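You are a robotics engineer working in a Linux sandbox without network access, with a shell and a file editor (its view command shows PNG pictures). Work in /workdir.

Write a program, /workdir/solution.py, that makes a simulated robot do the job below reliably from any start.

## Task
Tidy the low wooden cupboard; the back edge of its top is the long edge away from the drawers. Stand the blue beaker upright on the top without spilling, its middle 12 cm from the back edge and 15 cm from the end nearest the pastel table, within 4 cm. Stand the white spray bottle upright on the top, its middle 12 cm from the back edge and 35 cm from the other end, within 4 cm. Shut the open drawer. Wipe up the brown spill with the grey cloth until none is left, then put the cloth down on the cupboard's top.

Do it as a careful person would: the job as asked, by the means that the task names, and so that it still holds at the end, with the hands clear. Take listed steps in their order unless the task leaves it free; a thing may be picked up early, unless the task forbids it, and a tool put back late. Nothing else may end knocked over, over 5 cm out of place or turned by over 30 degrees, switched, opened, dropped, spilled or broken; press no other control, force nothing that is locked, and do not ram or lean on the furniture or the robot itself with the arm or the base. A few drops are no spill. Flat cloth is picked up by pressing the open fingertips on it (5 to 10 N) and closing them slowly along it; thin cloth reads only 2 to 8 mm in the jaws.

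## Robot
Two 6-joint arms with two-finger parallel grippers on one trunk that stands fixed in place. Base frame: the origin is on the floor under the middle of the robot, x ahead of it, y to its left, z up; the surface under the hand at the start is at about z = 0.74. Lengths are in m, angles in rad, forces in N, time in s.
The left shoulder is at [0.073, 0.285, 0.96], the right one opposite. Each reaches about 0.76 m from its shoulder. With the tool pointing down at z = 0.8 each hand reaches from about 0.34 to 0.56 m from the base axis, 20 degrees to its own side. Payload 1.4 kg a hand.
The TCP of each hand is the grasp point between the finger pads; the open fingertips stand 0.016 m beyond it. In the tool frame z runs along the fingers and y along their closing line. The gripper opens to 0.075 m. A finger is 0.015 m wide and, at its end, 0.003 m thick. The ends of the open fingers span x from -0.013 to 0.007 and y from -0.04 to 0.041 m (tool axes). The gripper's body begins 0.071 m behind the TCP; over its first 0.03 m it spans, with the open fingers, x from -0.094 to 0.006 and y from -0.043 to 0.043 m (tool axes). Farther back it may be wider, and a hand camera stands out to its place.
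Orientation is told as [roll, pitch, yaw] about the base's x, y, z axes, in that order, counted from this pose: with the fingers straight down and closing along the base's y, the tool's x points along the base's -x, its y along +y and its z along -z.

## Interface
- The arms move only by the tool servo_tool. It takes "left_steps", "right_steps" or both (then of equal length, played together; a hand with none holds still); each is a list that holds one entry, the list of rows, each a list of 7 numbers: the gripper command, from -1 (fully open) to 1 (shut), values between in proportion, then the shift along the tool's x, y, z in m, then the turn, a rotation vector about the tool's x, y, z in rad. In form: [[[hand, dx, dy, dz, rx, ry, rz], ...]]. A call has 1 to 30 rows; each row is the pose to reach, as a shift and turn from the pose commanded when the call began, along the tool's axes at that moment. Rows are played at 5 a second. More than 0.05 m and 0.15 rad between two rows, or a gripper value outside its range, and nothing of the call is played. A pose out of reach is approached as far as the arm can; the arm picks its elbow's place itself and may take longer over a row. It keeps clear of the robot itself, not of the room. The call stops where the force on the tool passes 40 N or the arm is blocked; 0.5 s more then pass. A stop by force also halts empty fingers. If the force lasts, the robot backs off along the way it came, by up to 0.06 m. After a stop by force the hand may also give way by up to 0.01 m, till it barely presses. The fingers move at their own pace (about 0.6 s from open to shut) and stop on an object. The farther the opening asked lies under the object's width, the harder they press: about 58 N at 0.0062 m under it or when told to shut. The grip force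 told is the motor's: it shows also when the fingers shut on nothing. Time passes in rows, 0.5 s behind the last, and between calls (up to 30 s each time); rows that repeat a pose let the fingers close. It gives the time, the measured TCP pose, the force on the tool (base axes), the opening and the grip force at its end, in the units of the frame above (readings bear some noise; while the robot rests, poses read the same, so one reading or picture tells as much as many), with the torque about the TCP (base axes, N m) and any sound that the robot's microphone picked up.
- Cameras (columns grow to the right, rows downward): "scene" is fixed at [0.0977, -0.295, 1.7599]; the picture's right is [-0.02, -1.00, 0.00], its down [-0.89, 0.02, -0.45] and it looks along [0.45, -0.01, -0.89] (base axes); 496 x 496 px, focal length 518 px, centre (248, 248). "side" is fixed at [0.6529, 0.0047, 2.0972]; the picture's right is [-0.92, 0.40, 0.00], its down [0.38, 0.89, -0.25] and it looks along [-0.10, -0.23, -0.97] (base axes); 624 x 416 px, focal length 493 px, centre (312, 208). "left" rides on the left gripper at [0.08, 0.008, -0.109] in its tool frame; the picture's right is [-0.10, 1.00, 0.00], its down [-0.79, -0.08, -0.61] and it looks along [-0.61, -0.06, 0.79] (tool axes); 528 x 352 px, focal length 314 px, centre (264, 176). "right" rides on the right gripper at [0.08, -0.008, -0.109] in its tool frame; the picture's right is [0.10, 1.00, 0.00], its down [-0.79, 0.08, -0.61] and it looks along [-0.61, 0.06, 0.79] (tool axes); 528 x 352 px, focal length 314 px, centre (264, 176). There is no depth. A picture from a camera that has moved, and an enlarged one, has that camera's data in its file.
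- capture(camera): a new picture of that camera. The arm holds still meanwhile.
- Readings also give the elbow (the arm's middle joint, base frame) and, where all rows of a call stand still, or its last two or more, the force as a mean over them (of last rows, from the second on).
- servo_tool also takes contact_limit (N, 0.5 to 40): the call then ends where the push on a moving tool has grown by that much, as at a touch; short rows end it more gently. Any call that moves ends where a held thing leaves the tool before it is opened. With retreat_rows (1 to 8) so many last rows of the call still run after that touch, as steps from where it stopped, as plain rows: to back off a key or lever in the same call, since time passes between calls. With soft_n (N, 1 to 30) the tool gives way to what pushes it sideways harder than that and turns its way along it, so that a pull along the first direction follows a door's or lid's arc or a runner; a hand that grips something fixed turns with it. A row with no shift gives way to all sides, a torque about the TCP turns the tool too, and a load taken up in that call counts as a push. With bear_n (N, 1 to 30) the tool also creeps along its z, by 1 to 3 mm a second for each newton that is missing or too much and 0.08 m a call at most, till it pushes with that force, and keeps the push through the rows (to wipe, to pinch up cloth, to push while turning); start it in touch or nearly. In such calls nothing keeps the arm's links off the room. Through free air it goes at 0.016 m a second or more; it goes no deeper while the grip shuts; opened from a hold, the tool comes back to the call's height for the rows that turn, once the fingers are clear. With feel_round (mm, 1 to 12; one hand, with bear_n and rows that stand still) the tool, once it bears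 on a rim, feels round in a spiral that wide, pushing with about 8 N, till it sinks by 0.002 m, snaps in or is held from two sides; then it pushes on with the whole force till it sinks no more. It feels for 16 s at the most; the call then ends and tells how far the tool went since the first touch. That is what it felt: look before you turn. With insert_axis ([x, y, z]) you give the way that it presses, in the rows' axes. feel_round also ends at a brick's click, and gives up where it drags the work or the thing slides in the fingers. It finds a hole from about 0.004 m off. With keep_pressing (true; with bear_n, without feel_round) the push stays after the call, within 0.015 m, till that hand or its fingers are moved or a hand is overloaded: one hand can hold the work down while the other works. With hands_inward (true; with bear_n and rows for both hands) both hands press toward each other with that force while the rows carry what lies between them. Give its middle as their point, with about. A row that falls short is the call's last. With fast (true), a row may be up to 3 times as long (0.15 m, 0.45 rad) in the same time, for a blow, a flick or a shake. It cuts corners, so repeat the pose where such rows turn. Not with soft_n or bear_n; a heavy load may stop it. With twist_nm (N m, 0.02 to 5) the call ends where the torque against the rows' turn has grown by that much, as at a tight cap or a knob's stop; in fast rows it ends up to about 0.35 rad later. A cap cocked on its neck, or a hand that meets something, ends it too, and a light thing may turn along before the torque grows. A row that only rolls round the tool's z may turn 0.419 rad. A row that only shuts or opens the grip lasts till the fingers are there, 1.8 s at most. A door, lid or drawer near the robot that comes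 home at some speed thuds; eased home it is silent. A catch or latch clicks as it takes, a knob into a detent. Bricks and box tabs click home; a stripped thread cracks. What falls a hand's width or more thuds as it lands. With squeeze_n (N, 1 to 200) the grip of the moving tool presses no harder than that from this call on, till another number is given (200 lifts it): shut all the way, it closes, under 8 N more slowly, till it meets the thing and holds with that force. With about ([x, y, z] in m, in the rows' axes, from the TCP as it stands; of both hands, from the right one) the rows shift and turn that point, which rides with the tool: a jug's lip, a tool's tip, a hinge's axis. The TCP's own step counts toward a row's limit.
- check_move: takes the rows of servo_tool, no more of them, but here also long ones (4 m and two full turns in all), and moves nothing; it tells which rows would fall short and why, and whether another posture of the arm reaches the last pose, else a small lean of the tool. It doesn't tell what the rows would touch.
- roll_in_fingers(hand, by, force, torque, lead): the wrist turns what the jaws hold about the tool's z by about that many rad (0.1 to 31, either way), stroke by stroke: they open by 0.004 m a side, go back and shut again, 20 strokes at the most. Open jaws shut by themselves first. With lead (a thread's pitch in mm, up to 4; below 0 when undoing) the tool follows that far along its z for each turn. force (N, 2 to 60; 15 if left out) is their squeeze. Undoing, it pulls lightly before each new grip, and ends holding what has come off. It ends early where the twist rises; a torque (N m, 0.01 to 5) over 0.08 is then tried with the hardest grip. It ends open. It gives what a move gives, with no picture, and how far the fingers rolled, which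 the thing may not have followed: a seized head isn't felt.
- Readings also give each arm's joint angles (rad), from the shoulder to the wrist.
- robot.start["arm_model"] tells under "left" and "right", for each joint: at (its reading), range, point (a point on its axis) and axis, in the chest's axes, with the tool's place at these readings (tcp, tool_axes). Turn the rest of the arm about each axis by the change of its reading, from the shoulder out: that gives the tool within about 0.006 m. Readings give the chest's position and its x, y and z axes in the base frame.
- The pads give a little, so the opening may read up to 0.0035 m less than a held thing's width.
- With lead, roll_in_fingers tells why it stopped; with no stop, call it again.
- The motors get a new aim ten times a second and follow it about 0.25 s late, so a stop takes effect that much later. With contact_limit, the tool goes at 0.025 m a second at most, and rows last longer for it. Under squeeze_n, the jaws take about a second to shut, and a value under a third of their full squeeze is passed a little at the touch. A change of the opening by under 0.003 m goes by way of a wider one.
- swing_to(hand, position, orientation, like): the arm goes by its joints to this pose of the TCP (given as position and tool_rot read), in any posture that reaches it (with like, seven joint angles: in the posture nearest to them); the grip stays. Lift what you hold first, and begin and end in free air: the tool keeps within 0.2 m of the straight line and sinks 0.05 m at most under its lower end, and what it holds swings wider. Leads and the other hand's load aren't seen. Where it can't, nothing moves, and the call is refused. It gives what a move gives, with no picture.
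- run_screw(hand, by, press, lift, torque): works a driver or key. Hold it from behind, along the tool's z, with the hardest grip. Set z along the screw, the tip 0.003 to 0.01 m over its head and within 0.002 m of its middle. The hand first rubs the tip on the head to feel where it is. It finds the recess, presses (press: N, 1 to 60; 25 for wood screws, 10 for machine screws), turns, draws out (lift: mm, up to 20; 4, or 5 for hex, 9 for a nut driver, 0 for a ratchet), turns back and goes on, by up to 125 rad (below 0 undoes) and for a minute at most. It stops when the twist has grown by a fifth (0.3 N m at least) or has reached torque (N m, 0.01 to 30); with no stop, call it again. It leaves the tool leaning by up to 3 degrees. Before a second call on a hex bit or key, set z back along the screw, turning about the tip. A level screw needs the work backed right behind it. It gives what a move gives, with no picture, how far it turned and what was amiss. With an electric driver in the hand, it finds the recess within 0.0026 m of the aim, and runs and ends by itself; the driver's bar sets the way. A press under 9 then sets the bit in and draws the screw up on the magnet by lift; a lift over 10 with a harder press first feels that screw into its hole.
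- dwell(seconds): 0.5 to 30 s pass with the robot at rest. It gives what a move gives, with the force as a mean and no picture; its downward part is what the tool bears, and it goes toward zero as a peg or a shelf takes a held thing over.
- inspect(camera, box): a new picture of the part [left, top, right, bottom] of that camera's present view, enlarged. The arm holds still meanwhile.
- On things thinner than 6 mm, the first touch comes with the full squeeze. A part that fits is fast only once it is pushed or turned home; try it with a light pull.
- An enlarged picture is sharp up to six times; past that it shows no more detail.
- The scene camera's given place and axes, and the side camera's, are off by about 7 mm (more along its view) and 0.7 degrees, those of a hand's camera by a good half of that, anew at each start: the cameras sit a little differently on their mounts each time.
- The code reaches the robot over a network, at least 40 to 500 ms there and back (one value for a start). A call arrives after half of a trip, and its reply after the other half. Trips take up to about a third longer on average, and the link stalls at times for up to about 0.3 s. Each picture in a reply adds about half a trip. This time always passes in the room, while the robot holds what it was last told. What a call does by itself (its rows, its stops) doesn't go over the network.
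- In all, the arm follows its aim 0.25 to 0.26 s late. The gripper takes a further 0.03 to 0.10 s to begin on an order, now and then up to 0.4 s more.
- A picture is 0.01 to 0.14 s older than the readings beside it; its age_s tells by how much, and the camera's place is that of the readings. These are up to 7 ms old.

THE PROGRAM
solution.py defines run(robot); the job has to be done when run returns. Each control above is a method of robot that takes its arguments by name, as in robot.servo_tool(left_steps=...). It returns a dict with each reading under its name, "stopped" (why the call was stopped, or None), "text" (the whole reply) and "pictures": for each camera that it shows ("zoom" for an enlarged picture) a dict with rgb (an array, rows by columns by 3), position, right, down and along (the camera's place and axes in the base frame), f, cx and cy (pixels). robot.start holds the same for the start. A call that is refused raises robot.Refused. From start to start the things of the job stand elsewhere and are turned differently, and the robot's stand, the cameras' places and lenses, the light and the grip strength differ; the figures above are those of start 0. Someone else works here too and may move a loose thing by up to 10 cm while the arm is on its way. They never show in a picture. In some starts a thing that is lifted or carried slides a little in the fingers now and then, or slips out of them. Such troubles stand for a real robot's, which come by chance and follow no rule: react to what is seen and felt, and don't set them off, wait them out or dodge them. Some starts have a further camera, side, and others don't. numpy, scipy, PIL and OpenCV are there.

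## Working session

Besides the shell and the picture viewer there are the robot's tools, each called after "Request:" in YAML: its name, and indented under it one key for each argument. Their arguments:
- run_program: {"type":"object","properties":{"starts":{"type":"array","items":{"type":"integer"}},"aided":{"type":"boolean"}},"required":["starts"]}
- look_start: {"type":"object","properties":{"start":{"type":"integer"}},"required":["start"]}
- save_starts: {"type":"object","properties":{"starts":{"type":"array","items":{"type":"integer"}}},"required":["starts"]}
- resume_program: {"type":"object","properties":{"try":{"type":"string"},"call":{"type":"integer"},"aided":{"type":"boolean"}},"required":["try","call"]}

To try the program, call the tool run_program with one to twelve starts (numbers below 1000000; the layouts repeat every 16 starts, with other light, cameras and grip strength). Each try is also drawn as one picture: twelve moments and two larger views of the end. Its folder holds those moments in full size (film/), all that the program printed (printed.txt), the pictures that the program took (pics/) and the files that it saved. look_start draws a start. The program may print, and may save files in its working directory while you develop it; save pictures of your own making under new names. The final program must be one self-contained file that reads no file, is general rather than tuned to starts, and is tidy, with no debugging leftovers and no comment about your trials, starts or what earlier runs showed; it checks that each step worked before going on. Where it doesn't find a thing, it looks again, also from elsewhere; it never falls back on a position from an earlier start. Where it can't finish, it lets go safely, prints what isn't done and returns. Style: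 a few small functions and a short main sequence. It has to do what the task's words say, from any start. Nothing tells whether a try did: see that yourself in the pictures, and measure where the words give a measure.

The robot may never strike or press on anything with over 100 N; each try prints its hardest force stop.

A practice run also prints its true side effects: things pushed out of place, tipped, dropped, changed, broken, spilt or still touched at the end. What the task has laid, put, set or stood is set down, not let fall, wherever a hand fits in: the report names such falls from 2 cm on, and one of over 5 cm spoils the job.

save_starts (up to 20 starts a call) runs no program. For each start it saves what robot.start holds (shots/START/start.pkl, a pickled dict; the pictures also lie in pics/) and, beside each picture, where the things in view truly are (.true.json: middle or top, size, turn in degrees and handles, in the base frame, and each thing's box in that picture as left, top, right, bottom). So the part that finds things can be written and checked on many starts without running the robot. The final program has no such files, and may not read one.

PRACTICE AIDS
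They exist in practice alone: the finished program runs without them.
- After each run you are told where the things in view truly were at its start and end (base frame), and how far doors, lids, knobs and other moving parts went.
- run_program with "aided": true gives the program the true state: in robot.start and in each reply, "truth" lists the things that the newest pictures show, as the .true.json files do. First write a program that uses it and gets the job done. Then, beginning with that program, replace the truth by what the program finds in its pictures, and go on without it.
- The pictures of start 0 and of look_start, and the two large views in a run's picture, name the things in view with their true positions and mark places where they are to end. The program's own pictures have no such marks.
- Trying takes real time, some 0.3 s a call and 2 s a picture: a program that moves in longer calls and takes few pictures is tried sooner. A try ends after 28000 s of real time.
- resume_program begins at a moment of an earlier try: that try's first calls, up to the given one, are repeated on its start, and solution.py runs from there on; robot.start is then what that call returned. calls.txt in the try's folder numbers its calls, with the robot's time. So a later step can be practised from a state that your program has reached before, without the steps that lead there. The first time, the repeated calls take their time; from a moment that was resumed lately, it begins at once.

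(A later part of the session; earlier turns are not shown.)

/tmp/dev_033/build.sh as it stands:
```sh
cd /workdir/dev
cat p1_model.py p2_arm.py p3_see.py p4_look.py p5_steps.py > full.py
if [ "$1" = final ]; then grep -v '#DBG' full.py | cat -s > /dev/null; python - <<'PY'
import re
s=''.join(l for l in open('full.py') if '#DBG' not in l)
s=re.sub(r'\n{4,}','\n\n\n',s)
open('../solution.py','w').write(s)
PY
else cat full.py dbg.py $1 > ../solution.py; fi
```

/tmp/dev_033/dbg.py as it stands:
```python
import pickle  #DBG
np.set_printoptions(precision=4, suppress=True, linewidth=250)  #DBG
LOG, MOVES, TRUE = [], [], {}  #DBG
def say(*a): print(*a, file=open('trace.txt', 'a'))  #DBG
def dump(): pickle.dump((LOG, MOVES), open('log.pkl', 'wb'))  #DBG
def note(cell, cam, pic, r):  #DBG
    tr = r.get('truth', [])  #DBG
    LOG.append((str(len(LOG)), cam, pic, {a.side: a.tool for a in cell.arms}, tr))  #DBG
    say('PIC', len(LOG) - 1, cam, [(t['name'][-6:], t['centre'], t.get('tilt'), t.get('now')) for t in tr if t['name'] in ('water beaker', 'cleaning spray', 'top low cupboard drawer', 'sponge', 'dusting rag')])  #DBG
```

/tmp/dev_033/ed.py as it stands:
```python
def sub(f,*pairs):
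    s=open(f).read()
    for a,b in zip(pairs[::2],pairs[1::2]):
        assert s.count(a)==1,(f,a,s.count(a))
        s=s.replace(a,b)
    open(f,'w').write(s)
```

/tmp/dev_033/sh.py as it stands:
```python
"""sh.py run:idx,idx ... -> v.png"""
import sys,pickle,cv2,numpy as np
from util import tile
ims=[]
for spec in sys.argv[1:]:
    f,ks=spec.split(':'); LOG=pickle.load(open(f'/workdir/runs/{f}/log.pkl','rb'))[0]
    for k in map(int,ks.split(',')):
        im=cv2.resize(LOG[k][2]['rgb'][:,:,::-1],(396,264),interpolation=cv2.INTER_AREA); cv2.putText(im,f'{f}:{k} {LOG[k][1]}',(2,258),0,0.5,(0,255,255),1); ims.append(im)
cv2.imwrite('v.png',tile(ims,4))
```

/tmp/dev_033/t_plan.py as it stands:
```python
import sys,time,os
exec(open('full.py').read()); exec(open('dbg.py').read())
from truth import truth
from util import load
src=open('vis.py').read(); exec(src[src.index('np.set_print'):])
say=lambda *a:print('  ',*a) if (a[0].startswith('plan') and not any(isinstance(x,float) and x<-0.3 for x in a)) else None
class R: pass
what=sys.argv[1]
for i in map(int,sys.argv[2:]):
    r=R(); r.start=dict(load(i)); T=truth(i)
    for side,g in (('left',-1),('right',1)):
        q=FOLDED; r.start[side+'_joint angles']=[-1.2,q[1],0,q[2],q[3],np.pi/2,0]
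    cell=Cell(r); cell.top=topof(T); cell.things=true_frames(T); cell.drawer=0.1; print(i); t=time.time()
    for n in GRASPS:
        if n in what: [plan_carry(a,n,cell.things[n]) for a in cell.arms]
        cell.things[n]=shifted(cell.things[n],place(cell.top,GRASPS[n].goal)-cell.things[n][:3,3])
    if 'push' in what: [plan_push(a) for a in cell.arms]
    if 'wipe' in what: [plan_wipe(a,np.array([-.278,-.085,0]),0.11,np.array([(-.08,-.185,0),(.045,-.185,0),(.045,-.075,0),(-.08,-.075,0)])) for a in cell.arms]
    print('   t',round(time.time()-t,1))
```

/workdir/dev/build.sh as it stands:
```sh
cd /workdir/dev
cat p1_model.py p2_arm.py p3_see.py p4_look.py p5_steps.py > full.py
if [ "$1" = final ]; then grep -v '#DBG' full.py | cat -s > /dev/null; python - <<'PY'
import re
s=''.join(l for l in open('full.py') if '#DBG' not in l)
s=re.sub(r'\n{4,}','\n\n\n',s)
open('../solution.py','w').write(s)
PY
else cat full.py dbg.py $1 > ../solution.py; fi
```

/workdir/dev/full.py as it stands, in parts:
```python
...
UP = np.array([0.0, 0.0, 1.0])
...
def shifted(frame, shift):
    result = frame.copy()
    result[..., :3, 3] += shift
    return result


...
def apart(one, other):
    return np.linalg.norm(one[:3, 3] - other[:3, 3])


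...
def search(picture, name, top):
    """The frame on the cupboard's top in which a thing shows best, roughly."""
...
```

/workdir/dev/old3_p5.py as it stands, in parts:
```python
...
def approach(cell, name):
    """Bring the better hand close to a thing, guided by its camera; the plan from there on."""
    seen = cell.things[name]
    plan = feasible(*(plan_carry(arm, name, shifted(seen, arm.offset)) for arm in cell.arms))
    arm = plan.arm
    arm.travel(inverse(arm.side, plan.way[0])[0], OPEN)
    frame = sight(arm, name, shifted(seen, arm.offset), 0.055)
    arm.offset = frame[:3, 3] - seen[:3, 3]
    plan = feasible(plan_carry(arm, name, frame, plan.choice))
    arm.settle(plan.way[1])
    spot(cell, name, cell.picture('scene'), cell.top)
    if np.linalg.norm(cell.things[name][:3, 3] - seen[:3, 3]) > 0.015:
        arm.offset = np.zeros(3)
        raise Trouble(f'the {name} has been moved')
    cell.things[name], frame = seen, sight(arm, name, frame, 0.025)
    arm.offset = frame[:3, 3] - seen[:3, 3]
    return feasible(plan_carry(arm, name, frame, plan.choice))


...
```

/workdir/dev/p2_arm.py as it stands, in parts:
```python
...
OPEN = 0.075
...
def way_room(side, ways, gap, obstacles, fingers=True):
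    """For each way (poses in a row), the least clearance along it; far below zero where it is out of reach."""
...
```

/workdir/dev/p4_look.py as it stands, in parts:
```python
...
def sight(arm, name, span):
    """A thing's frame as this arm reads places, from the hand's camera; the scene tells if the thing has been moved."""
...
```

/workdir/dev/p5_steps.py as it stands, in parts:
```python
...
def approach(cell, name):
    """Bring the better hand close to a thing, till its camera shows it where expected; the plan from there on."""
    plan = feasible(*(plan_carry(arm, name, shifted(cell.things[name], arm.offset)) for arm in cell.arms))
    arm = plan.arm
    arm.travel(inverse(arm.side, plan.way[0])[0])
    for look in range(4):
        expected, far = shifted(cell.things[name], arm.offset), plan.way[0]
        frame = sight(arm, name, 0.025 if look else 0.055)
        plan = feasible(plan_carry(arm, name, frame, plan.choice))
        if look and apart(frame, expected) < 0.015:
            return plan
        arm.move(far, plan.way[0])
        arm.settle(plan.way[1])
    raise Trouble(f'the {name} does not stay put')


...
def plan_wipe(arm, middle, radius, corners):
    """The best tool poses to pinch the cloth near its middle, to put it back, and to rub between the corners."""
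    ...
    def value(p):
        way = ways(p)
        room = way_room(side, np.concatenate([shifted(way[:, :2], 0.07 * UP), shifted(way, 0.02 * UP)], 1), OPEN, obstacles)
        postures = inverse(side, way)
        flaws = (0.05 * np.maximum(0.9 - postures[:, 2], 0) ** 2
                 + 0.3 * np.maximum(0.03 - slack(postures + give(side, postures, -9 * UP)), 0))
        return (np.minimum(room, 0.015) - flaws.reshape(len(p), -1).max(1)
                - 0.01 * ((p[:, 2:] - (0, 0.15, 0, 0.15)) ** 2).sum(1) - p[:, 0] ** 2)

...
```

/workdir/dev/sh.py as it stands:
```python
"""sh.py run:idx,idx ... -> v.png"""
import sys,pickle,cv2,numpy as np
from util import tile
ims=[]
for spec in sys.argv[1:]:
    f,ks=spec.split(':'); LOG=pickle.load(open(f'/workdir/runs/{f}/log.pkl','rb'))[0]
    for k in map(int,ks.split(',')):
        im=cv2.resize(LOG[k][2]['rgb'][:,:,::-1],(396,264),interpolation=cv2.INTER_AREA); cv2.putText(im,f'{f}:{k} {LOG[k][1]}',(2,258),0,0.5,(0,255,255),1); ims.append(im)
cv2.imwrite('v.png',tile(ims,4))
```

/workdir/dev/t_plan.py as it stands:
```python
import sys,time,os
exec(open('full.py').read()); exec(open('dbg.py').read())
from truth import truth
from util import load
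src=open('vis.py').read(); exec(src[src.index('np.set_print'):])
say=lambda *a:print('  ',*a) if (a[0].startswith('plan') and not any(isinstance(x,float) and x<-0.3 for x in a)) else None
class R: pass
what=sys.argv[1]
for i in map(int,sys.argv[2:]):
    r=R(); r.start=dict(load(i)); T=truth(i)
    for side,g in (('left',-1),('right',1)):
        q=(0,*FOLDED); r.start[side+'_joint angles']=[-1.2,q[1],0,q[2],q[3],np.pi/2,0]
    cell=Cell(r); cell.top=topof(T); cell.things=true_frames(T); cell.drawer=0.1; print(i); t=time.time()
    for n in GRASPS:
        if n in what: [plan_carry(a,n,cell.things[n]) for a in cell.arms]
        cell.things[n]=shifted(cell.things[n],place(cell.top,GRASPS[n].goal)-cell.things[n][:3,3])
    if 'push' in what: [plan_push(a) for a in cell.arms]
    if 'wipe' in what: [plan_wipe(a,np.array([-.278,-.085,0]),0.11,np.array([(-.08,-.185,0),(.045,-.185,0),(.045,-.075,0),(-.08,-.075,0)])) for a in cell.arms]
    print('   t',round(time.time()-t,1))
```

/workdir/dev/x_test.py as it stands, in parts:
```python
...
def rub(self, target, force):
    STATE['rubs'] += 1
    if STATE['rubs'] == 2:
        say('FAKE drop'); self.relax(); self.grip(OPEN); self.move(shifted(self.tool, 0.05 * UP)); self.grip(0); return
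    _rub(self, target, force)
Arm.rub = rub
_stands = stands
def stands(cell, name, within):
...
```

View /workdir/dev/v.png

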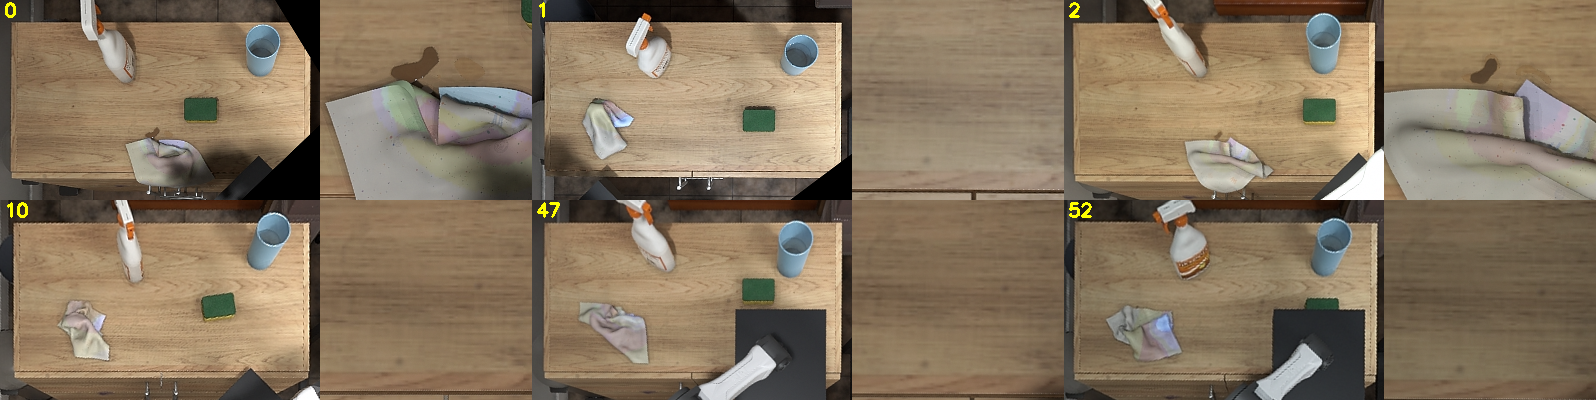

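```bash
cd /workdir/runs; grep -h -B1 -A1 "^OFF" 035_start{1,10,47,52}/trace.txt | grep -B2 HANDVIEW | grep -v OFF; echo; awk '/STEP stand the bottle/{c++} c==1' 035_start10/trace.txt | grep -v "^spot\|^PIC.*scene" | cut -c1-250 | sed -n 1,50p; echo; grep -l "held thing left" */trace.txt
```

```text
spot beaker 0.18 [-0.2377 -0.1586  0.    ]
HANDVIEW False
--
spot bottle 0.24 [-0.1059  0.1145 -0.    ]
HANDVIEW True
--
spot beaker 0.36 [ 0.3197  0.1335 -0.    ]
HANDVIEW True
--
spot bottle 0.33 [-0.099   0.0595  0.    ]
HANDVIEW False
--
spot beaker 0.62 [ 0.2911  0.1081 -0.    ]
HANDVIEW True
--
spot bottle 0.41 [-0.1002  0.1221  0.    ]
HANDVIEW True
--
spot beaker 0.53 [0.303  0.1161 0.    ]
HANDVIEW True
--
spot bottle 0.31 [-0.0926  0.1014  0.    ]
HANDVIEW True

STEP stand the bottle at its place
OFF bottle [-0.1182  0.0428 -0.    ]
FAKE bottle [-0.0281  0.0749  0.    ] [-0.2521  0.0854  0.    ]
plan bottle left -1.3165 [-0.9     0.0002  0.0005  1.684   0.02    0.1558] turn 23 room [-1.2] elbow [0.24 0.24 0.24 0.24 0.24 0.24 0.24 0.24]
plan bottle right 0.0413 [ 0.9    -0.0691  0.0003  1.5971  0.0194  0.135 ] turn 165 room [0.03] elbow [1.24 1.11 0.79 0.8  1.66 1.95 1.95 2.28]
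    r 30 t 157.5 [0.6231, -0.5483, 0.9734] err [ -29. -125.   75.] F [-3.5, 3.8, 2.5] gap 0.0745 q [-0.67  0.93  1.34 -0.78  1.16  0.13] lag [  0.   9.   9. -46. -23.  32.]   
    r 5 t 159.2 [0.6555, -0.425, 0.9004] err [ 3. -2.  2.] F [-8.3, 4.4, 3.9] gap 0.0745 q [-0.48  1.16  1.23 -0.99  1.33  0.16] lag [  1.  14. -14. -51. -16.  50.]   
PIC 17 right []
sight bottle 0.27 [-0.0243  0.0076 -0.0122] [-3.2 -1.1  0.4] MOVED
plan bottle right 0.0279 [ 0.8575 -0.0113  0.0001  1.5792  0.02    0.135 ] turn 157 room [0.0348] elbow [1.27 1.11 0.73 0.74 1.66 2.03 2.03 2.35]
    r 4 t 174.1 [0.6463, -0.4756, 0.8835] err [ 3.  2. -5.] F [1.5, -0.2, -0.6] gap 0.0745 q [-0.56  1.17  1.25 -0.93  1.28  0.08] lag [  3.  33. -21. -60.  -6.  53.]   
    r 4 t 175.6 [0.6926, -0.4394, 0.8924] err [ 4. -2.  3.] F [-12.3, 4.3, 3.4] gap 0.0745 q [-0.46  1.24  1.08 -0.82  1.17  0.06] lag [  1.  24. -32. -45.  -8.  44.]   
    r 1 t 176.6 [0.6906, -0.4394, 0.8828] err [ 2. -2. -6.] F [4.5, -2.7, 0.4] gap 0.0745 q [-0.46  1.24  1.08 -0.77  1.18  0.03] lag [ -1.  43. -48. -31. -13.  41.]   
    r 1 t 177.5 [0.6875, -0.4376, 0.8781] err [ -1.  -0. -11.] F [8.6, -4.7, -3.8] gap 0.0745 q [-0.46  1.23  1.1  -0.77  1.18  0.03] lag [ -2.  56. -46. -33. -15.  45.]   
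    r 1 t 178.4 [0.6886, -0.4375, 0.8893] err [0. 0. 0.] F [-3.6, 1.2, 1.5] gap 0.0745 q [-0.46  1.21  1.11 -0.76  1.18  0.01] lag [ -1.  51. -44. -23. -16.  38.]   
PIC 19 right []
sight bottle 0.31 [0.0018 0.0003 0.003 ] [-2.8 -1.8 -0.7] 
plan bottle right 0.0273 [ 0.8484 -0.0134  0.0003  1.5861  0.02    0.135 ] turn 157 room [0.0329] elbow [1.28 1.11 0.73 0.74 1.66 2.03 2.02 2.35]
    r 7 t 192.7 [0.7465, -0.3874, 0.9047] err [ 0.  0. 12.] F [-14.9, 4.1, 2.3] gap 0.0745 q [-0.34  1.37  0.73 -0.57  1.07  0.02] lag [ -2.  33. -45. -27.  -4.  36.]   
    r 1 t 193.7 [0.7481, -0.3882, 0.9016] err [ 2. -1.  9.] F [7.1, -3.0, -0.3] gap 0.0745 q [-0.34  1.38  0.71 -0.56  1.06  0.02] lag [ -3.  30. -62. -14.  -6.  30.]   
    r 1 t 194.6 [0.7468, -0.388, 0.8937] err [ 0. -0.  1.] F [-10.4, 3.1, 3.0] gap 0.0745 q [-0.34  1.39  0.72 -0.56  1.06  0.02] lag [ -3.  35. -69.  -6.  -3.  26.]   
PIC 20 right []
    r 1 t 196.5 [0.7482, -0.391, 0.8956] err [ 2. -3.  3.] F [-0.7, -0.8, 0.5] gap 0.0499 q [-0.34  1.4   0.7  -0.57  1.05  0.03] lag [ -6.  40. -82. -13.  -8.  35.]   
    r 16 t 200.5 [0.7463, -0.3903, 0.8952] err [-0. -3.  3.] F [8.4, -3.9, 0.3] gap 0.0497 q [-0.34  1.39  0.72 -0.58  1.05  0.04] lag [ -6.  30. -61. -17.  -7.  42.]   
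    r 30 t 204.1 [0.7074, -0.4091, 1.0373] err [ 78.  21. 142.] F [-3.2, 0.7, 2.2] gap 0.0 q [-0.32  0.87  1.46 -1.11  0.67 -0.01] lag [-117.  116. -626.  124.  715.   23.]  stopped in row 14 (right hand): the held thing left the tool; the commanded 
PIC 21 right []
    r 1 t 205.3 [0.7008, -0.4076, 1.0367] err [-7.  1. -1.] F [4.4, -1.4, 0.6] gap 0.0 q [-0.32  0.85  1.5  -1.14  0.67 -0.03] lag [ -3.  10. -11. -44.  -2.   5.]   
    r 1 t 207.2 [0.7001, -0.408, 1.0404] err [-7.  1.  3.] F [0.7, 0.5, -0.1] gap 0.0239 q [-0.32  0.84  1.5  -1.15  0.67 -0.03] lag [ -3.   9. -10. -62.  -7.   8.]   
    r 7 t 209.3 [0.6336, -0.4269, 0.9819] err [ -4.   6. -38.] F [3.4, -0.9, -1.5] gap 0.0239 q [-0.41  0.83  1.85 -1.51  0.74 -0.01] lag [  10.  116.  -14. -140.  -23.    4.]   
    r 30 t 216.2 [-0.014, -0.6146, 1.1579] err [ 32. -84.  11.] F [2.1, -0.4, -1.3] gap 0.0751 q [-1.87 -0.57  1.99  0.48  0.14  0.  ] lag [-43.  15.   7. -27.  63.   1.]   
    r 3 t 217.5 [-0.052, -0.5366, 1.1478] err [-6. -6.  0.] F [-1.7, -0.3, 1.6] gap 0.0751 q [-2.06 -0.73  2.01  0.71  0.07 -0.01] lag [-59.  17.   7. -36.  75. -10.]   
OFF bottle [-0.1004  0.0472 -0.    ]
plan bottle left -1.3286 [-0.9     0.0315  0.      1.7395  0.02    0.1582] turn 47 room [-1.2] elbow [0.24 0.24 0.24 0.24 0.24 0.24 0.24 0.24]
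plan bottle right 0.0657 [ 0.7814 -0.0172  0.0003  1.5814  0.0193  0.1352] turn 178 room [0.0343] elbow [1.47 1.29 0.95 0.95 1.69 2.03 2.03 2.35]
    r 30 t 245.2 [0.6154, -0.5488, 0.9635] err [-12. -66.  72.] F [-6.4, 5.9, 1.8] gap 0.0751 q [-0.66  0.86  1.51 -0.85  1.05  0.06] lag [  2.  -7.   9. -28. -20.  32.]   
    r 4 t 246.7 [0.6317, -0.4788, 0.8999] err [5. 4. 9.] F [-0.7, 0.1, 1.8] gap 0.0751 q [-0.56  1.03  1.47 -1.    1.17  0.06] lag [ 12. -10.   5. -37. -27.  34.]   
PIC 25 right []
sight bottle 0.31 [0.004  0.0039 0.003 ] [-0.4 -3.6  0.3] 
plan bottle right 0.0659 [0.7744 0.0031 0.0006 1.5939 0.0186 0.1352] turn 178 room [0.031] elbow [1.46 1.28 0.93 0.93 1.67 2.02 2.01 2.34]
    r 1 t 260.2 [0.6324, -0.4769, 0.8979] err [2. 3. 5.] F [-3.6, 2.1, 2.9] gap 0.0751 q [-0.56  1.04  1.47 -1.03  1.17  0.09] lag [  8.  -9.  10. -25. -20.  29.]   
    r 4 t 261.7 [0.6814, -0.4431, 0.9028] err [2. 1. 9.] F [-2.2, 0.4, 0.0] gap 0.0751 q [-0.46  1.12  1.28 -0.92  1.08  0.08] lag [  4.  -6.  -0. -33. -12.  36.]   
    r 1 t 262.6 [0.6811, -0.4444, 0.8965] err [2. 0. 3.] F [-3.9, 2.3, 3.2] gap 0.0751 q [-0.46  1.13  1.28 -0.89  1.08  0.05] lag [  5.  -7.  -3. -23. -20.  33.]   
    r 1 t 263.6 [0.6799, -0.4438, 0.8926] err [ 1.  1. -1.] F [-3.8, 1.4, 4.6] gap 0.0751 q [-0.46  1.13  1.28 -0.89  1.09  0.05] lag [  6.  -3.  -6. -26. -22.  39.]   
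PIC 27 right []
sight bottle 0.29 [0.0062 0.0049 0.0077] [-0.6 -3.2  1. ] 
plan bottle right 0.0661 [0.7653 0.0017 0.     1.5968 0.02   0.135 ] turn 178 room [0.03] elbow [1.44 1.25 0.87 0.88 1.63 1.98 1.97 2.31]
    r 1 t 277.1 [0.6859, -0.4397, 0.9004] err [-0. -1. -1.] F [-9.2, 3.2, 2.8] gap 0.0751 q [-0.45  1.13  1.25 -0.87  1.08  0.05] lag [  2.  -2.  -6. -31. -12.  35.]   
    r 7 t 279.3 [0.7459, -0.3971, 0.9028] err [-1. -2. -0.] F [-15.2, 5.0, 2.2] gap 0.0751 q [-0.34  1.31  0.87 -0.66  0.97  0.05] lag [ -2.   0.  -9. -33.  -4.  44.]   
PIC 28 right []
    r 1 t 281.2 [0.748, -0.3983, 0.9047] err [ 1. -3.  2.] F [5.2, -1.8, -0.4] gap 0.0433 q [-0.34  1.31  0.85 -0.65  0.97  0.04] lag [ -2.   3. -28. -18.  -9.  33.]   

031_start7/trace.txt
033_start67/trace.txt
035_start1/trace.txt
035_start10/trace.txt
```

```bash
cd /workdir/runs; for d in 031_start7 035_start1; do grep -B7 -A3 "held thing left" $d/trace.txt | cut -c1-260; echo; done; cd ../dev; python sh.py 035_start10:20,21,28,29 035_start10:18,22 033_start67:14,18
```

```text
PIC 19 scene [('beaker', [0.798, 0.285, 0.805], 0, None), (' spray', [0.51, 0.573, 0.875], 0, None), ('drawer', [0.442, 0.371, 0.355], None, -0.0), ('ng rag', [0.243, 0.566, 0.743], None, None)]
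bare 0.0
    l 2 t 199.2 [0.2422, 0.5812, 0.7808] err [-5.  8.  2.] F [-0.9, 0.4, 2.0] gap 0.0752 q [0.99 0.51 2.02 0.45 0.01 0.03] lag [18. -3. -7. -4. 10. 27.]   
    l 1 t 200.0 [0.244, 0.5766, 0.7785] err [-3.  3. -0.] F [-0.5, 1.6, 1.5] gap 0.0752 q [0.98 0.51 2.02 0.45 0.01 0.  ] lag [25. -2. -6. -7. 13. 26.]   
    l 2 t 201.0 [0.2448, 0.5757, 0.7644] err [-2.  3.  1.] F [-0.7, 0.7, 2.7] gap 0.0752 q [ 0.98  0.55  2.04  0.4   0.01 -0.  ] lag [21. -6. -5. -2. 13. 23.]   
    l 2 t 202.0 [0.2448, 0.5761, 0.7606] err [-2.  3.  9.] F [-2.0, -1.8, 8.5] gap 0.0752 q [ 0.98  0.56  2.04  0.38  0.01 -0.  ] lag [ 23. -28. -12.  24.  13.  23.]   
    l 2 t 202.9 [0.2445, 0.5761, 0.76] err [-3.  3. 12.] F [-2.8, -3.4, 12.5] gap 0.0752 q [ 0.98  0.56  2.04  0.38  0.01 -0.  ] lag [ 21. -48. -20.  37.  17.  21.]   
    l 29 t 211.0 [0.2455, 0.5771, 0.7628] err [-2.  4.  3.] F [-2.8, -1.8, 3.5] gap 0.0084 q [ 0.98  0.56  2.04  0.39  0.01 -0.  ] lag [ 20.  -8. -12.   2.  20.  21.]  stopped in row 21 (left hand): the held thing left the tool; the commanded pose is now the m
    l 1 t 216.6 [0.2453, 0.5774, 0.7628] err [-2.  4.  3.] F [-1.5, -0.7, 2.7] gap 0.006 q [ 0.98  0.56  2.04  0.39  0.01 -0.  ] lag [ 0.  0.  0.  0. -2.  0.]   
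    l 15 t 220.1 [0.3121, 0.3525, 0.8056] err [-3. -5. -4.] F [-0.2, 1.0, 0.9] gap 0.0044 q [ 0.22  0.23  2.3   0.48 -0.03  0.04] lag [14.  9.  3. -5. -7. -8.]   
    l 1 t 220.9 [0.3146, 0.3507, 0.7935] err [-1. -7. -1.] F [-1.1, 0.7, 1.8] gap 0.0044 q [ 0.21  0.26  2.32  0.41 -0.02  0.04] lag [  5.  -1.  -0.  -3.  -6. -13.]   

    l 1 t 317.1 [0.3585, 0.3354, 0.8143] err [ 1. -2.  0.] F [-1.7, -1.1, 2.3] gap 0.0751 q [ 0.12  0.33  2.13  0.53 -0.01  0.  ] lag [-13.  -6.  -9.  -3. -14.   9.]   
    l 2 t 318.2 [0.3584, 0.3358, 0.7993] err [ 1. -1.  1.] F [0.9, 0.2, 2.1] gap 0.0751 q [ 0.12  0.37  2.15  0.48 -0.01  0.  ] lag [-13.  -6. -11.   1. -14.   9.]   
    l 2 t 319.3 [0.3586, 0.3359, 0.7885] err [ 1. -1.  1.] F [0.6, 0.1, 1.1] gap 0.0751 q [ 0.12  0.4   2.16  0.43 -0.01 -0.  ] lag [-11.  -7. -13.   2. -14.   7.]   
    l 2 t 320.3 [0.3582, 0.3355, 0.7765] err [ 1. -2.  1.] F [-1.2, -0.4, 1.7] gap 0.0751 q [ 0.12  0.43  2.17  0.39 -0.01 -0.  ] lag [-13.  -7. -11.   3. -14.   7.]   
    l 2 t 321.4 [0.3595, 0.3352, 0.7685] err [ 2. -2.  5.] F [-0.5, 0.2, 4.2] gap 0.0751 q [ 0.12  0.45  2.18  0.35 -0.01 -0.  ] lag [-15. -16. -14.  13. -14.   5.]   
    l 1 t 322.2 [0.3594, 0.3354, 0.7655] err [ 2. -2.  9.] F [-3.3, -0.2, 10.0] gap 0.0748 q [ 0.12  0.46  2.18  0.34 -0.01 -0.  ] lag [-13. -31. -17.  29. -14.   5.]   
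    l 2 t 323.3 [0.3593, 0.3353, 0.7637] err [ 2. -2. 11.] F [-3.5, 0.2, 14.2] gap 0.0748 q [ 0.13  0.47  2.18  0.34 -0.01 -0.  ] lag [ -9. -48. -26.  43. -19.   5.]   
    l 29 t 330.4 [0.3586, 0.3251, 0.7642] err [  1. -12.   0.] F [-2.9, -0.1, 1.1] gap 0.0169 q [ 0.11  0.47  2.18  0.34 -0.04 -0.02] lag [-25.  -5. -11.   5. -49. -14.]  stopped in row 20 (left hand): the held thing left the tool; the commanded pose is now th
    l 1 t 336.0 [0.3589, 0.3252, 0.7643] err [  2. -12.   1.] F [-2.0, -1.0, 1.8] gap 0.007 q [ 0.11  0.47  2.18  0.34 -0.05 -0.02] lag [ 2.  2. -1. -2. -4.  0.]   
    l 7 t 338.1 [0.2756, 0.3613, 0.8086] err [-5.  1. -5.] F [4.9, -1.2, 0.5] gap 0.0067 q [ 0.27  0.11  2.44  0.46 -0.01  0.09] lag [-3. 14. -5. -2. -3. -5.]   
    l 1 t 339.0 [0.2771, 0.3627, 0.7969] err [-3.  2. -2.] F [1.4, -0.8, 2.0] gap 0.0067 q [ 0.27  0.14  2.46  0.39 -0.01  0.09] lag [-1. -2. -4. -1. -3. -1.]   
```

View /workdir/dev/v.png

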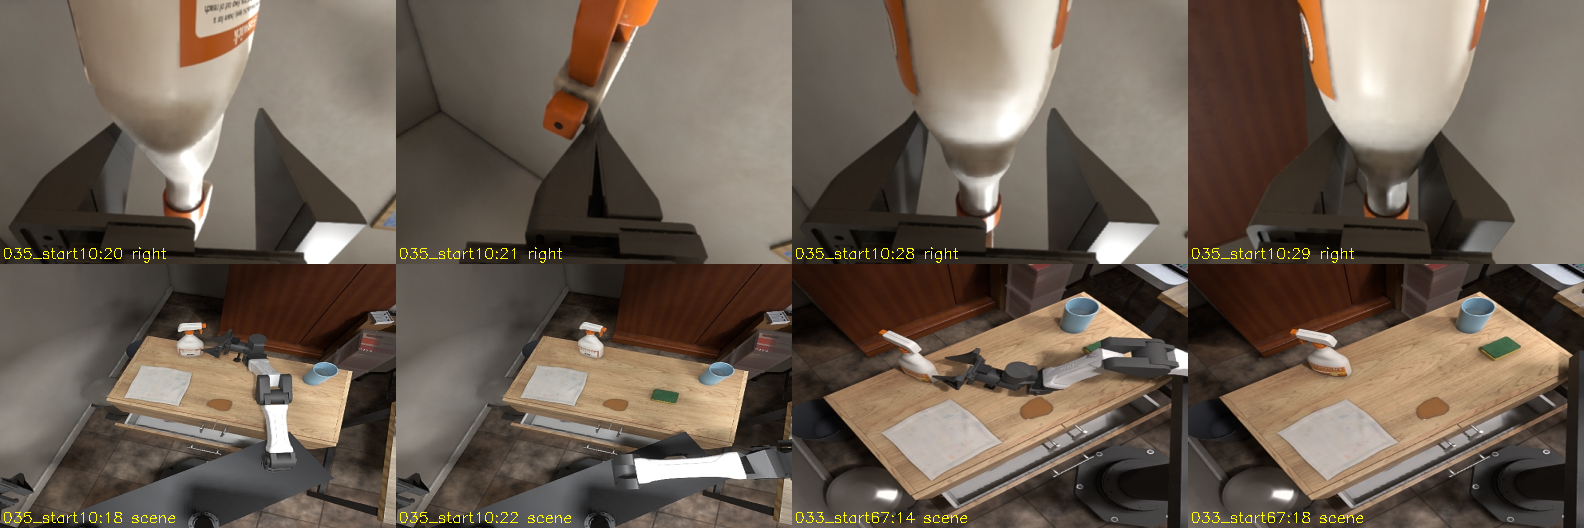

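```bash
cd /workdir/dev; cat > t_bg.py <<'E'
import glob,re,sys
rows=[]
for f in sorted(sum((glob.glob(f'/workdir/runs/{p}*/trace.txt') for p in sys.argv[1:]),[])):
    L=open(f).read().split('\n'); plan=None
    for i,l in enumerate(L):
        if l.startswith('plan bottle') and '-1.' not in l.split()[3]: plan=l
        if re.match(r'    [lr] 16 t',l) and plan and float(re.search(r'gap ([\d.]+)',l)[1])<0.07 and float(re.search(r'gap ([\d.]+)',l)[1])>0.02:
            g=lambda s:float(re.search(r'gap (-?[\d.]+)',s)[1])*1000
            e=lambda s:re.search(r'err \[(.*?)\]',s)[1].replace('.','').split()
            t=int(re.search(r'turn (\d+)',plan)[1]); off=(t+90)%180-90
            p=[float(x) for x in re.search(r'\[(.*?)\]',plan)[1].split()]
            el=re.search(r'elbow \[(.*?)\]',plan)[1].split()[2]
            n=L[i+1]
            rows.append((abs(off),f"{f.split('/')[3]:13} turn {t:3d} off {off:3d} h {p[5]:.3f} d {p[4]:.3f} tilt {p[3]:.2f} elbow {el:5} gaps {g(L[i-1]):.1f} {g(l):.1f} {g(n) if 'gap' in n else -1:.1f} trial {e(l)} end {e(n) if 'gap' in n else ''} {'LEFT' if 'left the tool' in n else ''}"))
for r in sorted(rows): print(r[1].replace("'",''))
E
python t_bg.py 032 033 035
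```

```text
032_start17   turn   0 off   0 h 0.135 d 0.014 tilt 1.54 elbow 1.97  gaps 45.9 45.9 45.9 trial [1, 0, 2] end [-4, 1, -6] 
032_start21   turn 360 off   0 h 0.135 d 0.014 tilt 1.55 elbow 1.75  gaps 45.7 45.7 45.7 trial [-1, 1, 3] end [1, 5, 4] 
032_start23   turn 180 off   0 h 0.158 d 0.020 tilt 1.54 elbow 1.89  gaps 36.8 36.8 36.8 trial [1, -3, 2] end [-2, -5, -4] 
032_start31   turn 180 off   0 h 0.155 d 0.020 tilt 1.50 elbow 1.35  gaps 37.8 37.8 37.8 trial [-1, -1, 1] end [2, -4, 5] 
032_start6    turn 180 off   0 h 0.157 d 0.020 tilt 1.52 elbow 1.28  gaps 34.7 34.7 34.7 trial [-0, -1, 2] end [5, -5, 8] 
033_start39   turn 180 off   0 h 0.158 d 0.019 tilt 1.51 elbow 1.88  gaps 41.0 41.0 41.0 trial [0, -3, 2] end [-3, -5, -5] 
033_start81   turn   0 off   0 h 0.135 d 0.013 tilt 1.53 elbow 2.02  gaps 46.5 46.5 46.5 trial [-3, 0, -0] end [-2, 2, -6] 
035_start1    turn 360 off   0 h 0.135 d 0.014 tilt 1.55 elbow 2.    gaps 43.4 43.4 43.4 trial [-0, -2, -0] end [-4, 0, -5] 
033_start50   turn 181 off   1 h 0.140 d 0.020 tilt 1.61 elbow 1.13  gaps 45.3 45.3 45.3 trial [1, -0, 3] end [1, -0, -0] 
033_start70   turn 179 off  -1 h 0.147 d 0.020 tilt 1.48 elbow 1.21  gaps 44.2 44.2 44.2 trial [1, 3, -4] end [4, 0, 3] 
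035_start2    turn 181 off   1 h 0.141 d 0.018 tilt 1.62 elbow 1.1   gaps 43.7 43.7 43.7 trial [1, -1, -0] end [0, 1, -1] 
033_start47   turn 178 off  -2 h 0.135 d 0.020 tilt 1.45 elbow 1.34  gaps 47.0 47.0 46.0 trial [-0, -1, 1] end [5, -5, 6] 
033_start67   turn   2 off   2 h 0.141 d 0.017 tilt 1.62 elbow 1.17  gaps 48.2 48.2 48.2 trial [-0, 0, -2] end [1, 1, -3] 
035_start10   turn 178 off  -2 h 0.135 d 0.020 tilt 1.60 elbow 0.87  gaps 43.3 43.3 43.3 trial [2, -5, 2] end [0, -3, 5] 
035_start47   turn 178 off  -2 h 0.135 d 0.019 tilt 1.45 elbow 1.35  gaps 48.1 48.1 48.1 trial [-1, 2, -1] end [1, -1, 2] 
033_start41   turn 353 off  -7 h 0.135 d 0.020 tilt 1.57 elbow 1.78  gaps 45.4 45.4 45.4 trial [-4, 0, 0] end [-3, 2, -4] 
033_start60   turn   7 off   7 h 0.135 d 0.020 tilt 1.57 elbow 0.85  gaps 50.1 49.4 49.5 trial [0, 1, 2] end [1, 2, -1] 
032_start28   turn   9 off   9 h 0.141 d 0.020 tilt 1.61 elbow 0.81  gaps 43.4 43.4 43.4 trial [-0, -1, 3] end [-1, 1, -1] 
033_start93   turn 349 off -11 h 0.140 d 0.020 tilt 1.57 elbow 0.76  gaps 49.0 48.2 48.1 trial [-1, 1, 2] end [2, -3, -2] 
032_start29   turn 347 off -13 h 0.141 d 0.020 tilt 1.58 elbow 0.79  gaps 43.8 43.9 42.3 trial [-0, 2, 2] end [2, -1, 0] 
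033_start56   turn 343 off -17 h 0.152 d 0.020 tilt 1.66 elbow 0.76  gaps 42.1 41.4 41.5 trial [0, 0, 1] end [0, 1, -0] 
032_start24   turn 340 off -20 h 0.155 d 0.019 tilt 1.67 elbow 0.74  gaps 39.7 39.7 40.2 trial [1, 1, 3] end [1, 3, -0] 
033_start67   turn  21 off  21 h 0.155 d 0.020 tilt 1.67 elbow 0.7   gaps 47.0 41.0 0.1 trial [-0, -0, 4] end [30, 7, 143] LEFT
032_start19   turn  23 off  23 h 0.158 d 0.018 tilt 1.68 elbow 0.69  gaps 43.1 43.0 42.9 trial [-0, -0, 1] end [8, 0, -2] 
035_start10   turn 157 off -23 h 0.135 d 0.020 tilt 1.59 elbow 0.73  gaps 49.9 49.7 0.0 trial [-0, -3, 3] end [78, 21, 142] LEFT
033_start112  turn  29 off  29 h 0.155 d 0.020 tilt 1.65 elbow 0.72  gaps 38.5 38.6 37.2 trial [1, 2, 3] end [2, -0, 4] 
035_start0    turn  29 off  29 h 0.155 d 0.020 tilt 1.65 elbow 0.73  gaps 38.3 38.3 38.4 trial [1, 3, 2] end [2, 1, 3] 
032_start36   turn 327 off -33 h 0.152 d 0.020 tilt 1.58 elbow 1.69  gaps 45.3 43.3 42.9 trial [1, 1, 2] end [2, 2, 0] 
033_start52   turn 327 off -33 h 0.152 d 0.020 tilt 1.58 elbow 1.68  gaps 44.8 42.9 42.8 trial [1, 2, 2] end [1, 2, -0] 
035_start52   turn 327 off -33 h 0.152 d 0.020 tilt 1.58 elbow 1.69  gaps 46.0 43.8 43.3 trial [1, 1, 2] end [2, 1, -1] 
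032_start30   turn 326 off -34 h 0.152 d 0.020 tilt 1.57 elbow 0.78  gaps 47.8 46.0 43.4 trial [-1, 2, 3] end [1, 1, 2] 
032_start26   turn  71 off  71 h 0.162 d 0.016 tilt 1.67 elbow 0.82  gaps 46.5 31.2 31.2 trial [3, -1, 22] end [-0, 3, 6] 
```

```bash
cd /workdir/dev; export OMP_NUM_THREADS=1; python - <<'E'
from ed import sub
sub('p5_steps.py','''        room = way_room(side, np.concatenate([shifted(way[:, :2], 0.07 * UP), shifted(way, 0.02 * UP)], 1), OPEN, obstacles)
''','''        stations = np.concatenate([shifted(way[:, :2], 0.07 * UP), shifted(way, 0.02 * UP)], 1)
        room = way_room(side, stations.reshape(-1, 1, 4, 4), OPEN, obstacles).reshape(len(p), -1).min(1)
''',
'''        frame = sight(arm, name, 0.025 if look else 0.055)
''','''        frame = sight(arm, name, 0.025 if look else 0.055)
        if apart(frame, expected) > 0.065:
            break
''',"f'the {name} does not stay put'","f'the {name} has been moved'")
sub('t_plan.py',"""    if 'wipe' in what: [plan_wipe(a,np.array([-.278,-.085,0]),0.11,""","""    cell.cloth_place=np.array([-.278,-.085,0]); cell.drawer=0
    for mid,rad in (((-.278,-.085,0),0.11),((-0.035,-0.17,0),0.055),((0.05,-0.17,0),0.055),((0.04,-0.07,0),0.07)):
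      if 'wipe' in what: [plan_wipe(a,np.array(mid),rad,""")
E
bash build.sh; python t_plan.py wipe 0 1 2 4 8 10
```

```text
0
   plan wipe right 0.0124 [0.014 3.598 0.03  0.535 0.303 0.104]
   plan wipe right 0.0121 [ 0.    -1.984 -0.006  0.586  0.303  0.106]
   plan wipe right 0.0121 [ 0.    -2.435 -0.017  0.586  0.302  0.09 ]
   plan wipe right 0.0121 [ 0.012 -3.863 -0.008  0.561  0.304  0.11 ]
   t 21.4
1
   plan wipe left 0.015 [ 0.001 -1.284  0.004  0.149  0.003  0.15 ]
   plan wipe left 0.015 [ 0.     0.367 -0.002  0.152  0.     0.149]
   plan wipe left 0.015 [0.    4.    0.    0.152 0.001 0.149]
   plan wipe left 0.015 [ 0.     1.762  0.002  0.149 -0.     0.148]
   t 21.4
2
   plan wipe right 0.009 [ 0.031  3.587 -0.026  0.841  0.005  0.267]
   plan wipe right 0.0061 [0.    0.039 0.013 0.943 0.033 0.237]
   plan wipe right 0.0061 [ 0.     1.679 -0.005  0.943 -0.037  0.229]
   plan wipe left -0.0117 [ 0.013  2.363 -0.006  0.992 -0.014  0.99 ]
   plan wipe right 0.0085 [ 0.015 -2.722 -0.002  0.919 -0.021  0.26 ]
   t 23.9
4
   plan wipe right 0.0147 [ 0.005 -3.841  0.01   0.274  0.002  0.04 ]
   plan wipe right 0.0147 [ 0.     1.192  0.009  0.291 -0.002  0.041]
   plan wipe right 0.0046 [ 0.    -1.747 -0.963  0.302 -0.025  0.038]
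   plan wipe right 0.0129 [ 0.014  0.44  -0.362  0.345 -0.065  0.035]
   t 20.4
8
   plan wipe right 0.0105 [ 0.026  3.414  0.002  0.754 -0.007  0.225]
   plan wipe right 0.0095 [0.    0.64  0.004 0.872 0.011 0.216]
   plan wipe right 0.0095 [ 0.     0.255 -0.007  0.871  0.001  0.215]
   plan wipe right 0.0102 [ 0.014  3.566  0.009  0.813 -0.02   0.245]
   t 20.2
10
   plan wipe right 0.0138 [0.012 3.316 0.009 0.467 0.011 0.138]
   plan wipe right 0.0137 [ 0.    -4.    -0.002  0.512  0.003  0.154]
   plan wipe right 0.0137 [ 0.    -3.519  0.002  0.512  0.007  0.157]
   plan wipe right 0.0138 [ 0.012 -2.917  0.005  0.468 -0.006  0.146]
   t 20.5
```

```bash
cd /workdir/dev; python - <<'E'
s=open('x_test.py').read()
s=s[:s.index('_stands = stands')].replace("STATE['rubs'] == 2","STATE['rubs'] == (2 if abs(self.cell.top[1, 3] + 0.435) > 0.04 else 7)")
open('x_test.py','w').write(s)
E
bash build.sh x_test.py
```

```text
(no output)
```

Request:
run_program:
  starts: [0,2,10,8]

```text
start 0: the program ran to its end; ended at 475 s after 178 calls; force stops 0; side effects: none; picture: runs/036_start0/film.png
truly, at the start (base frame, m): water beaker middle [0.464, -0.585, 0.805], turned 99.0 degrees; low cupboard top top [0.506, -0.364, 0.74], turned -135.0 degrees; cleaning spray middle [0.787, -0.207, 0.875], turned 121.0 degrees; top low cupboard drawer middle [0.371, -0.23, 0.355], slid to 0.1 (shut 0.0, open 0.365); dusting rag middle [0.637, -0.102, 0.743]; sponge middle [0.385, -0.421, 0.756]; left low cupboard door middle [0.496, -0.039, 0.61], turned to 0.0 degrees (shut 0.0, open 108.0); right low cupboard door middle [0.181, -0.355, 0.61], turned to 0.0 degrees (shut 0.0, open 108.0)
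truly, at the end (base frame, m): water beaker middle [0.377, -0.642, 0.805], turned 88.0 degrees; low cupboard top top [0.506, -0.364, 0.74], turned -135.0 degrees; cleaning spray middle [0.638, -0.363, 0.875], turned 173.0 degrees; top low cupboard drawer middle [0.442, -0.301, 0.355], slid to -0.0 (shut 0.0, open 0.365); dusting rag middle [0.597, -0.154, 0.753]
truly, parts that move: top low cupboard drawer slides from 0 (shut) to 365 (open) mm: 100 at the start, -0 to 100 on the way, -0 at the end; left low cupboard door turns from 0 (shut) to 108 (open) degrees: 0 at the start, 0 to 0 on the way, 0 at the end; right low cupboard door turns from 0 (shut) to 108 (open) degrees: 0 at the start, 0 to 0 on the way, 0 at the end; cleaning spray trigger turns from 0 (shut) to 20 (open) degrees: -0 at the start, -0 to -0 on the way, -0 at the end
Trouble: the beaker has been moved
Trouble: the cloth is not in the fingers
Done: stand the beaker at its place
Done: stand the bottle at its place
Done: shut the drawer
Done: wipe up the spill and put the cloth down

start 2: the program ran to its end; ended at 548 s after 194 calls; force stops 0; side effects: none; picture: runs/036_start2/film.png
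truly, at the start (base frame, m): water beaker middle [0.509, -0.489, 0.805], turned -16.0 degrees; low cupboard top top [0.576, -0.293, 0.74], turned -135.0 degrees; cleaning spray middle [0.794, -0.265, 0.875], turned -9.0 degrees; top low cupboard drawer middle [0.442, -0.159, 0.355], slid to 0.1 (shut 0.0, open 0.365); dusting rag middle [0.708, -0.031, 0.743]; lid middle [0.006, -0.701, 0.877], turned -135.0 degrees; sponge middle [0.342, -0.465, 0.756]; spare rice jar middle [0.006, -0.701, 0.807], turned -135.0 degrees; white dish middle [-0.156, -0.693, 0.747], turned -135.0 degrees
truly, at the end (base frame, m): water beaker middle [0.442, -0.586, 0.805], turned -36.0 degrees; low cupboard top top [0.576, -0.293, 0.74], turned -135.0 degrees; cleaning spray middle [0.711, -0.306, 0.875], turned -3.0 degrees; top low cupboard drawer middle [0.513, -0.23, 0.355], slid to -0.0 (shut 0.0, open 0.365); dusting rag middle [0.64, -0.088, 0.751]
truly, parts that move: top low cupboard drawer slides from 0 (shut) to 365 (open) mm: 100 at the start, -0 to 100 on the way, -0 at the end; cleaning spray trigger turns from 0 (shut) to 20 (open) degrees: -0 at the start, -0 to -0 on the way, -0 at the end; right low cupboard door turns from 0 (shut) to 108 (open) degrees: 0 at the start, 0 to 0 on the way, -0 at the end; left low cupboard door turns from 0 (shut) to 108 (open) degrees: 0 at the start, 0 to 0 on the way, 0 at the end; bottom low cupboard drawer slides from 0 (shut) to 365 (open) mm: 0 at the start, 0 to 0 on the way, 0 at the end
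Trouble: the beaker has been moved
Trouble: out of reach
Trouble: the cloth is not in the fingers
Done: stand the beaker at its place
Done: stand the bottle at its place
Done: shut the drawer
Done: wipe up the spill and put the cloth down

start 10: the program ran to its end; ended at 579 s after 211 calls; force stops 0; side effects: none; picture: runs/036_start10/film.png
truly, at the start (base frame, m): water beaker middle [0.631, -0.565, 0.805], turned -62.0 degrees; low cupboard top top [0.506, -0.435, 0.74], turned -135.0 degrees; cleaning spray middle [0.772, -0.385, 0.875], turned 63.0 degrees; top low cupboard drawer middle [0.371, -0.301, 0.355], slid to 0.1 (shut 0.0, open 0.365); dusting rag middle [0.637, -0.173, 0.743]; sponge middle [0.366, -0.511, 0.756]; right low cupboard door middle [0.181, -0.425, 0.61], turned to 0.0 degrees (shut 0.0, open 108.0)
truly, at the end (base frame, m): water beaker middle [0.375, -0.704, 0.805], turned -86.0 degrees; low cupboard top top [0.506, -0.435, 0.74], turned -135.0 degrees; cleaning spray middle [0.653, -0.436, 0.875], turned 98.0 degrees; top low cupboard drawer middle [0.442, -0.371, 0.355], slid to -0.0 (shut 0.0, open 0.365); dusting rag middle [0.592, -0.224, 0.751]
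truly, parts that move: top low cupboard drawer slides from 0 (shut) to 365 (open) mm: 100 at the start, -0 to 100 on the way, -0 at the end; right low cupboard door turns from 0 (shut) to 108 (open) degrees: 0 at the start, 0 to 0 on the way, 0 at the end; cleaning spray trigger turns from 0 (shut) to 20 (open) degrees: -0 at the start, -0 to -0 on the way, -0 at the end; left low cupboard door turns from 0 (shut) to 108 (open) degrees: 0 at the start, 0 to 0 on the way, 0 at the end
Trouble: the beaker is not where it was
Trouble: the bottle has been moved
Trouble: the cloth is not in the fingers
Done: stand the beaker at its place
Done: stand the bottle at its place
Done: shut the drawer
Done: wipe up the spill and put the cloth down

start 8: the program ran to its end; ended at 531 s after 177 calls; force stops 0; side effects: none; picture: runs/036_start8/film.png
truly, at the start (base frame, m): water beaker middle [0.575, -0.541, 0.805], turned 29.0 degrees; low cupboard top top [0.576, -0.364, 0.74], turned -135.0 degrees; cleaning spray middle [0.824, -0.208, 0.875], turned -145.0 degrees; top low cupboard drawer middle [0.442, -0.23, 0.355], slid to 0.1 (shut 0.0, open 0.365); dusting rag middle [0.708, -0.102, 0.743]; sponge middle [0.437, -0.508, 0.756]; right low cupboard door middle [0.251, -0.355, 0.61], turned to 0.0 degrees (shut 0.0, open 108.0)
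truly, at the end (base frame, m): water beaker middle [0.441, -0.654, 0.805], turned 0.0 degrees; low cupboard top top [0.576, -0.364, 0.74], turned -135.0 degrees; cleaning spray middle [0.713, -0.355, 0.875], turned -164.0 degrees; top low cupboard drawer middle [0.513, -0.301, 0.355], slid to -0.0 (shut 0.0, open 0.365); dusting rag middle [0.649, -0.092, 0.75]
truly, parts that move: top low cupboard drawer slides from 0 (shut) to 365 (open) mm: 100 at the start, -0 to 100 on the way, -0 at the end; right low cupboard door turns from 0 (shut) to 108 (open) degrees: 0 at the start, 0 to 0 on the way, 0 at the end; cleaning spray trigger turns from 0 (shut) to 20 (open) degrees: -0 at the start, -0 to -0 on the way, -0 at the end; left low cupboard door turns from 0 (shut) to 108 (open) degrees: 0 at the start, 0 to 0 on the way, 0 at the end
Trouble: the beaker is not where it was
Trouble: out of reach
Trouble: the cloth is not in the fingers
Done: stand the beaker at its place
Done: stand the bottle at its place
Done: shut the drawer
Done: wipe up the spill and put the cloth down
```

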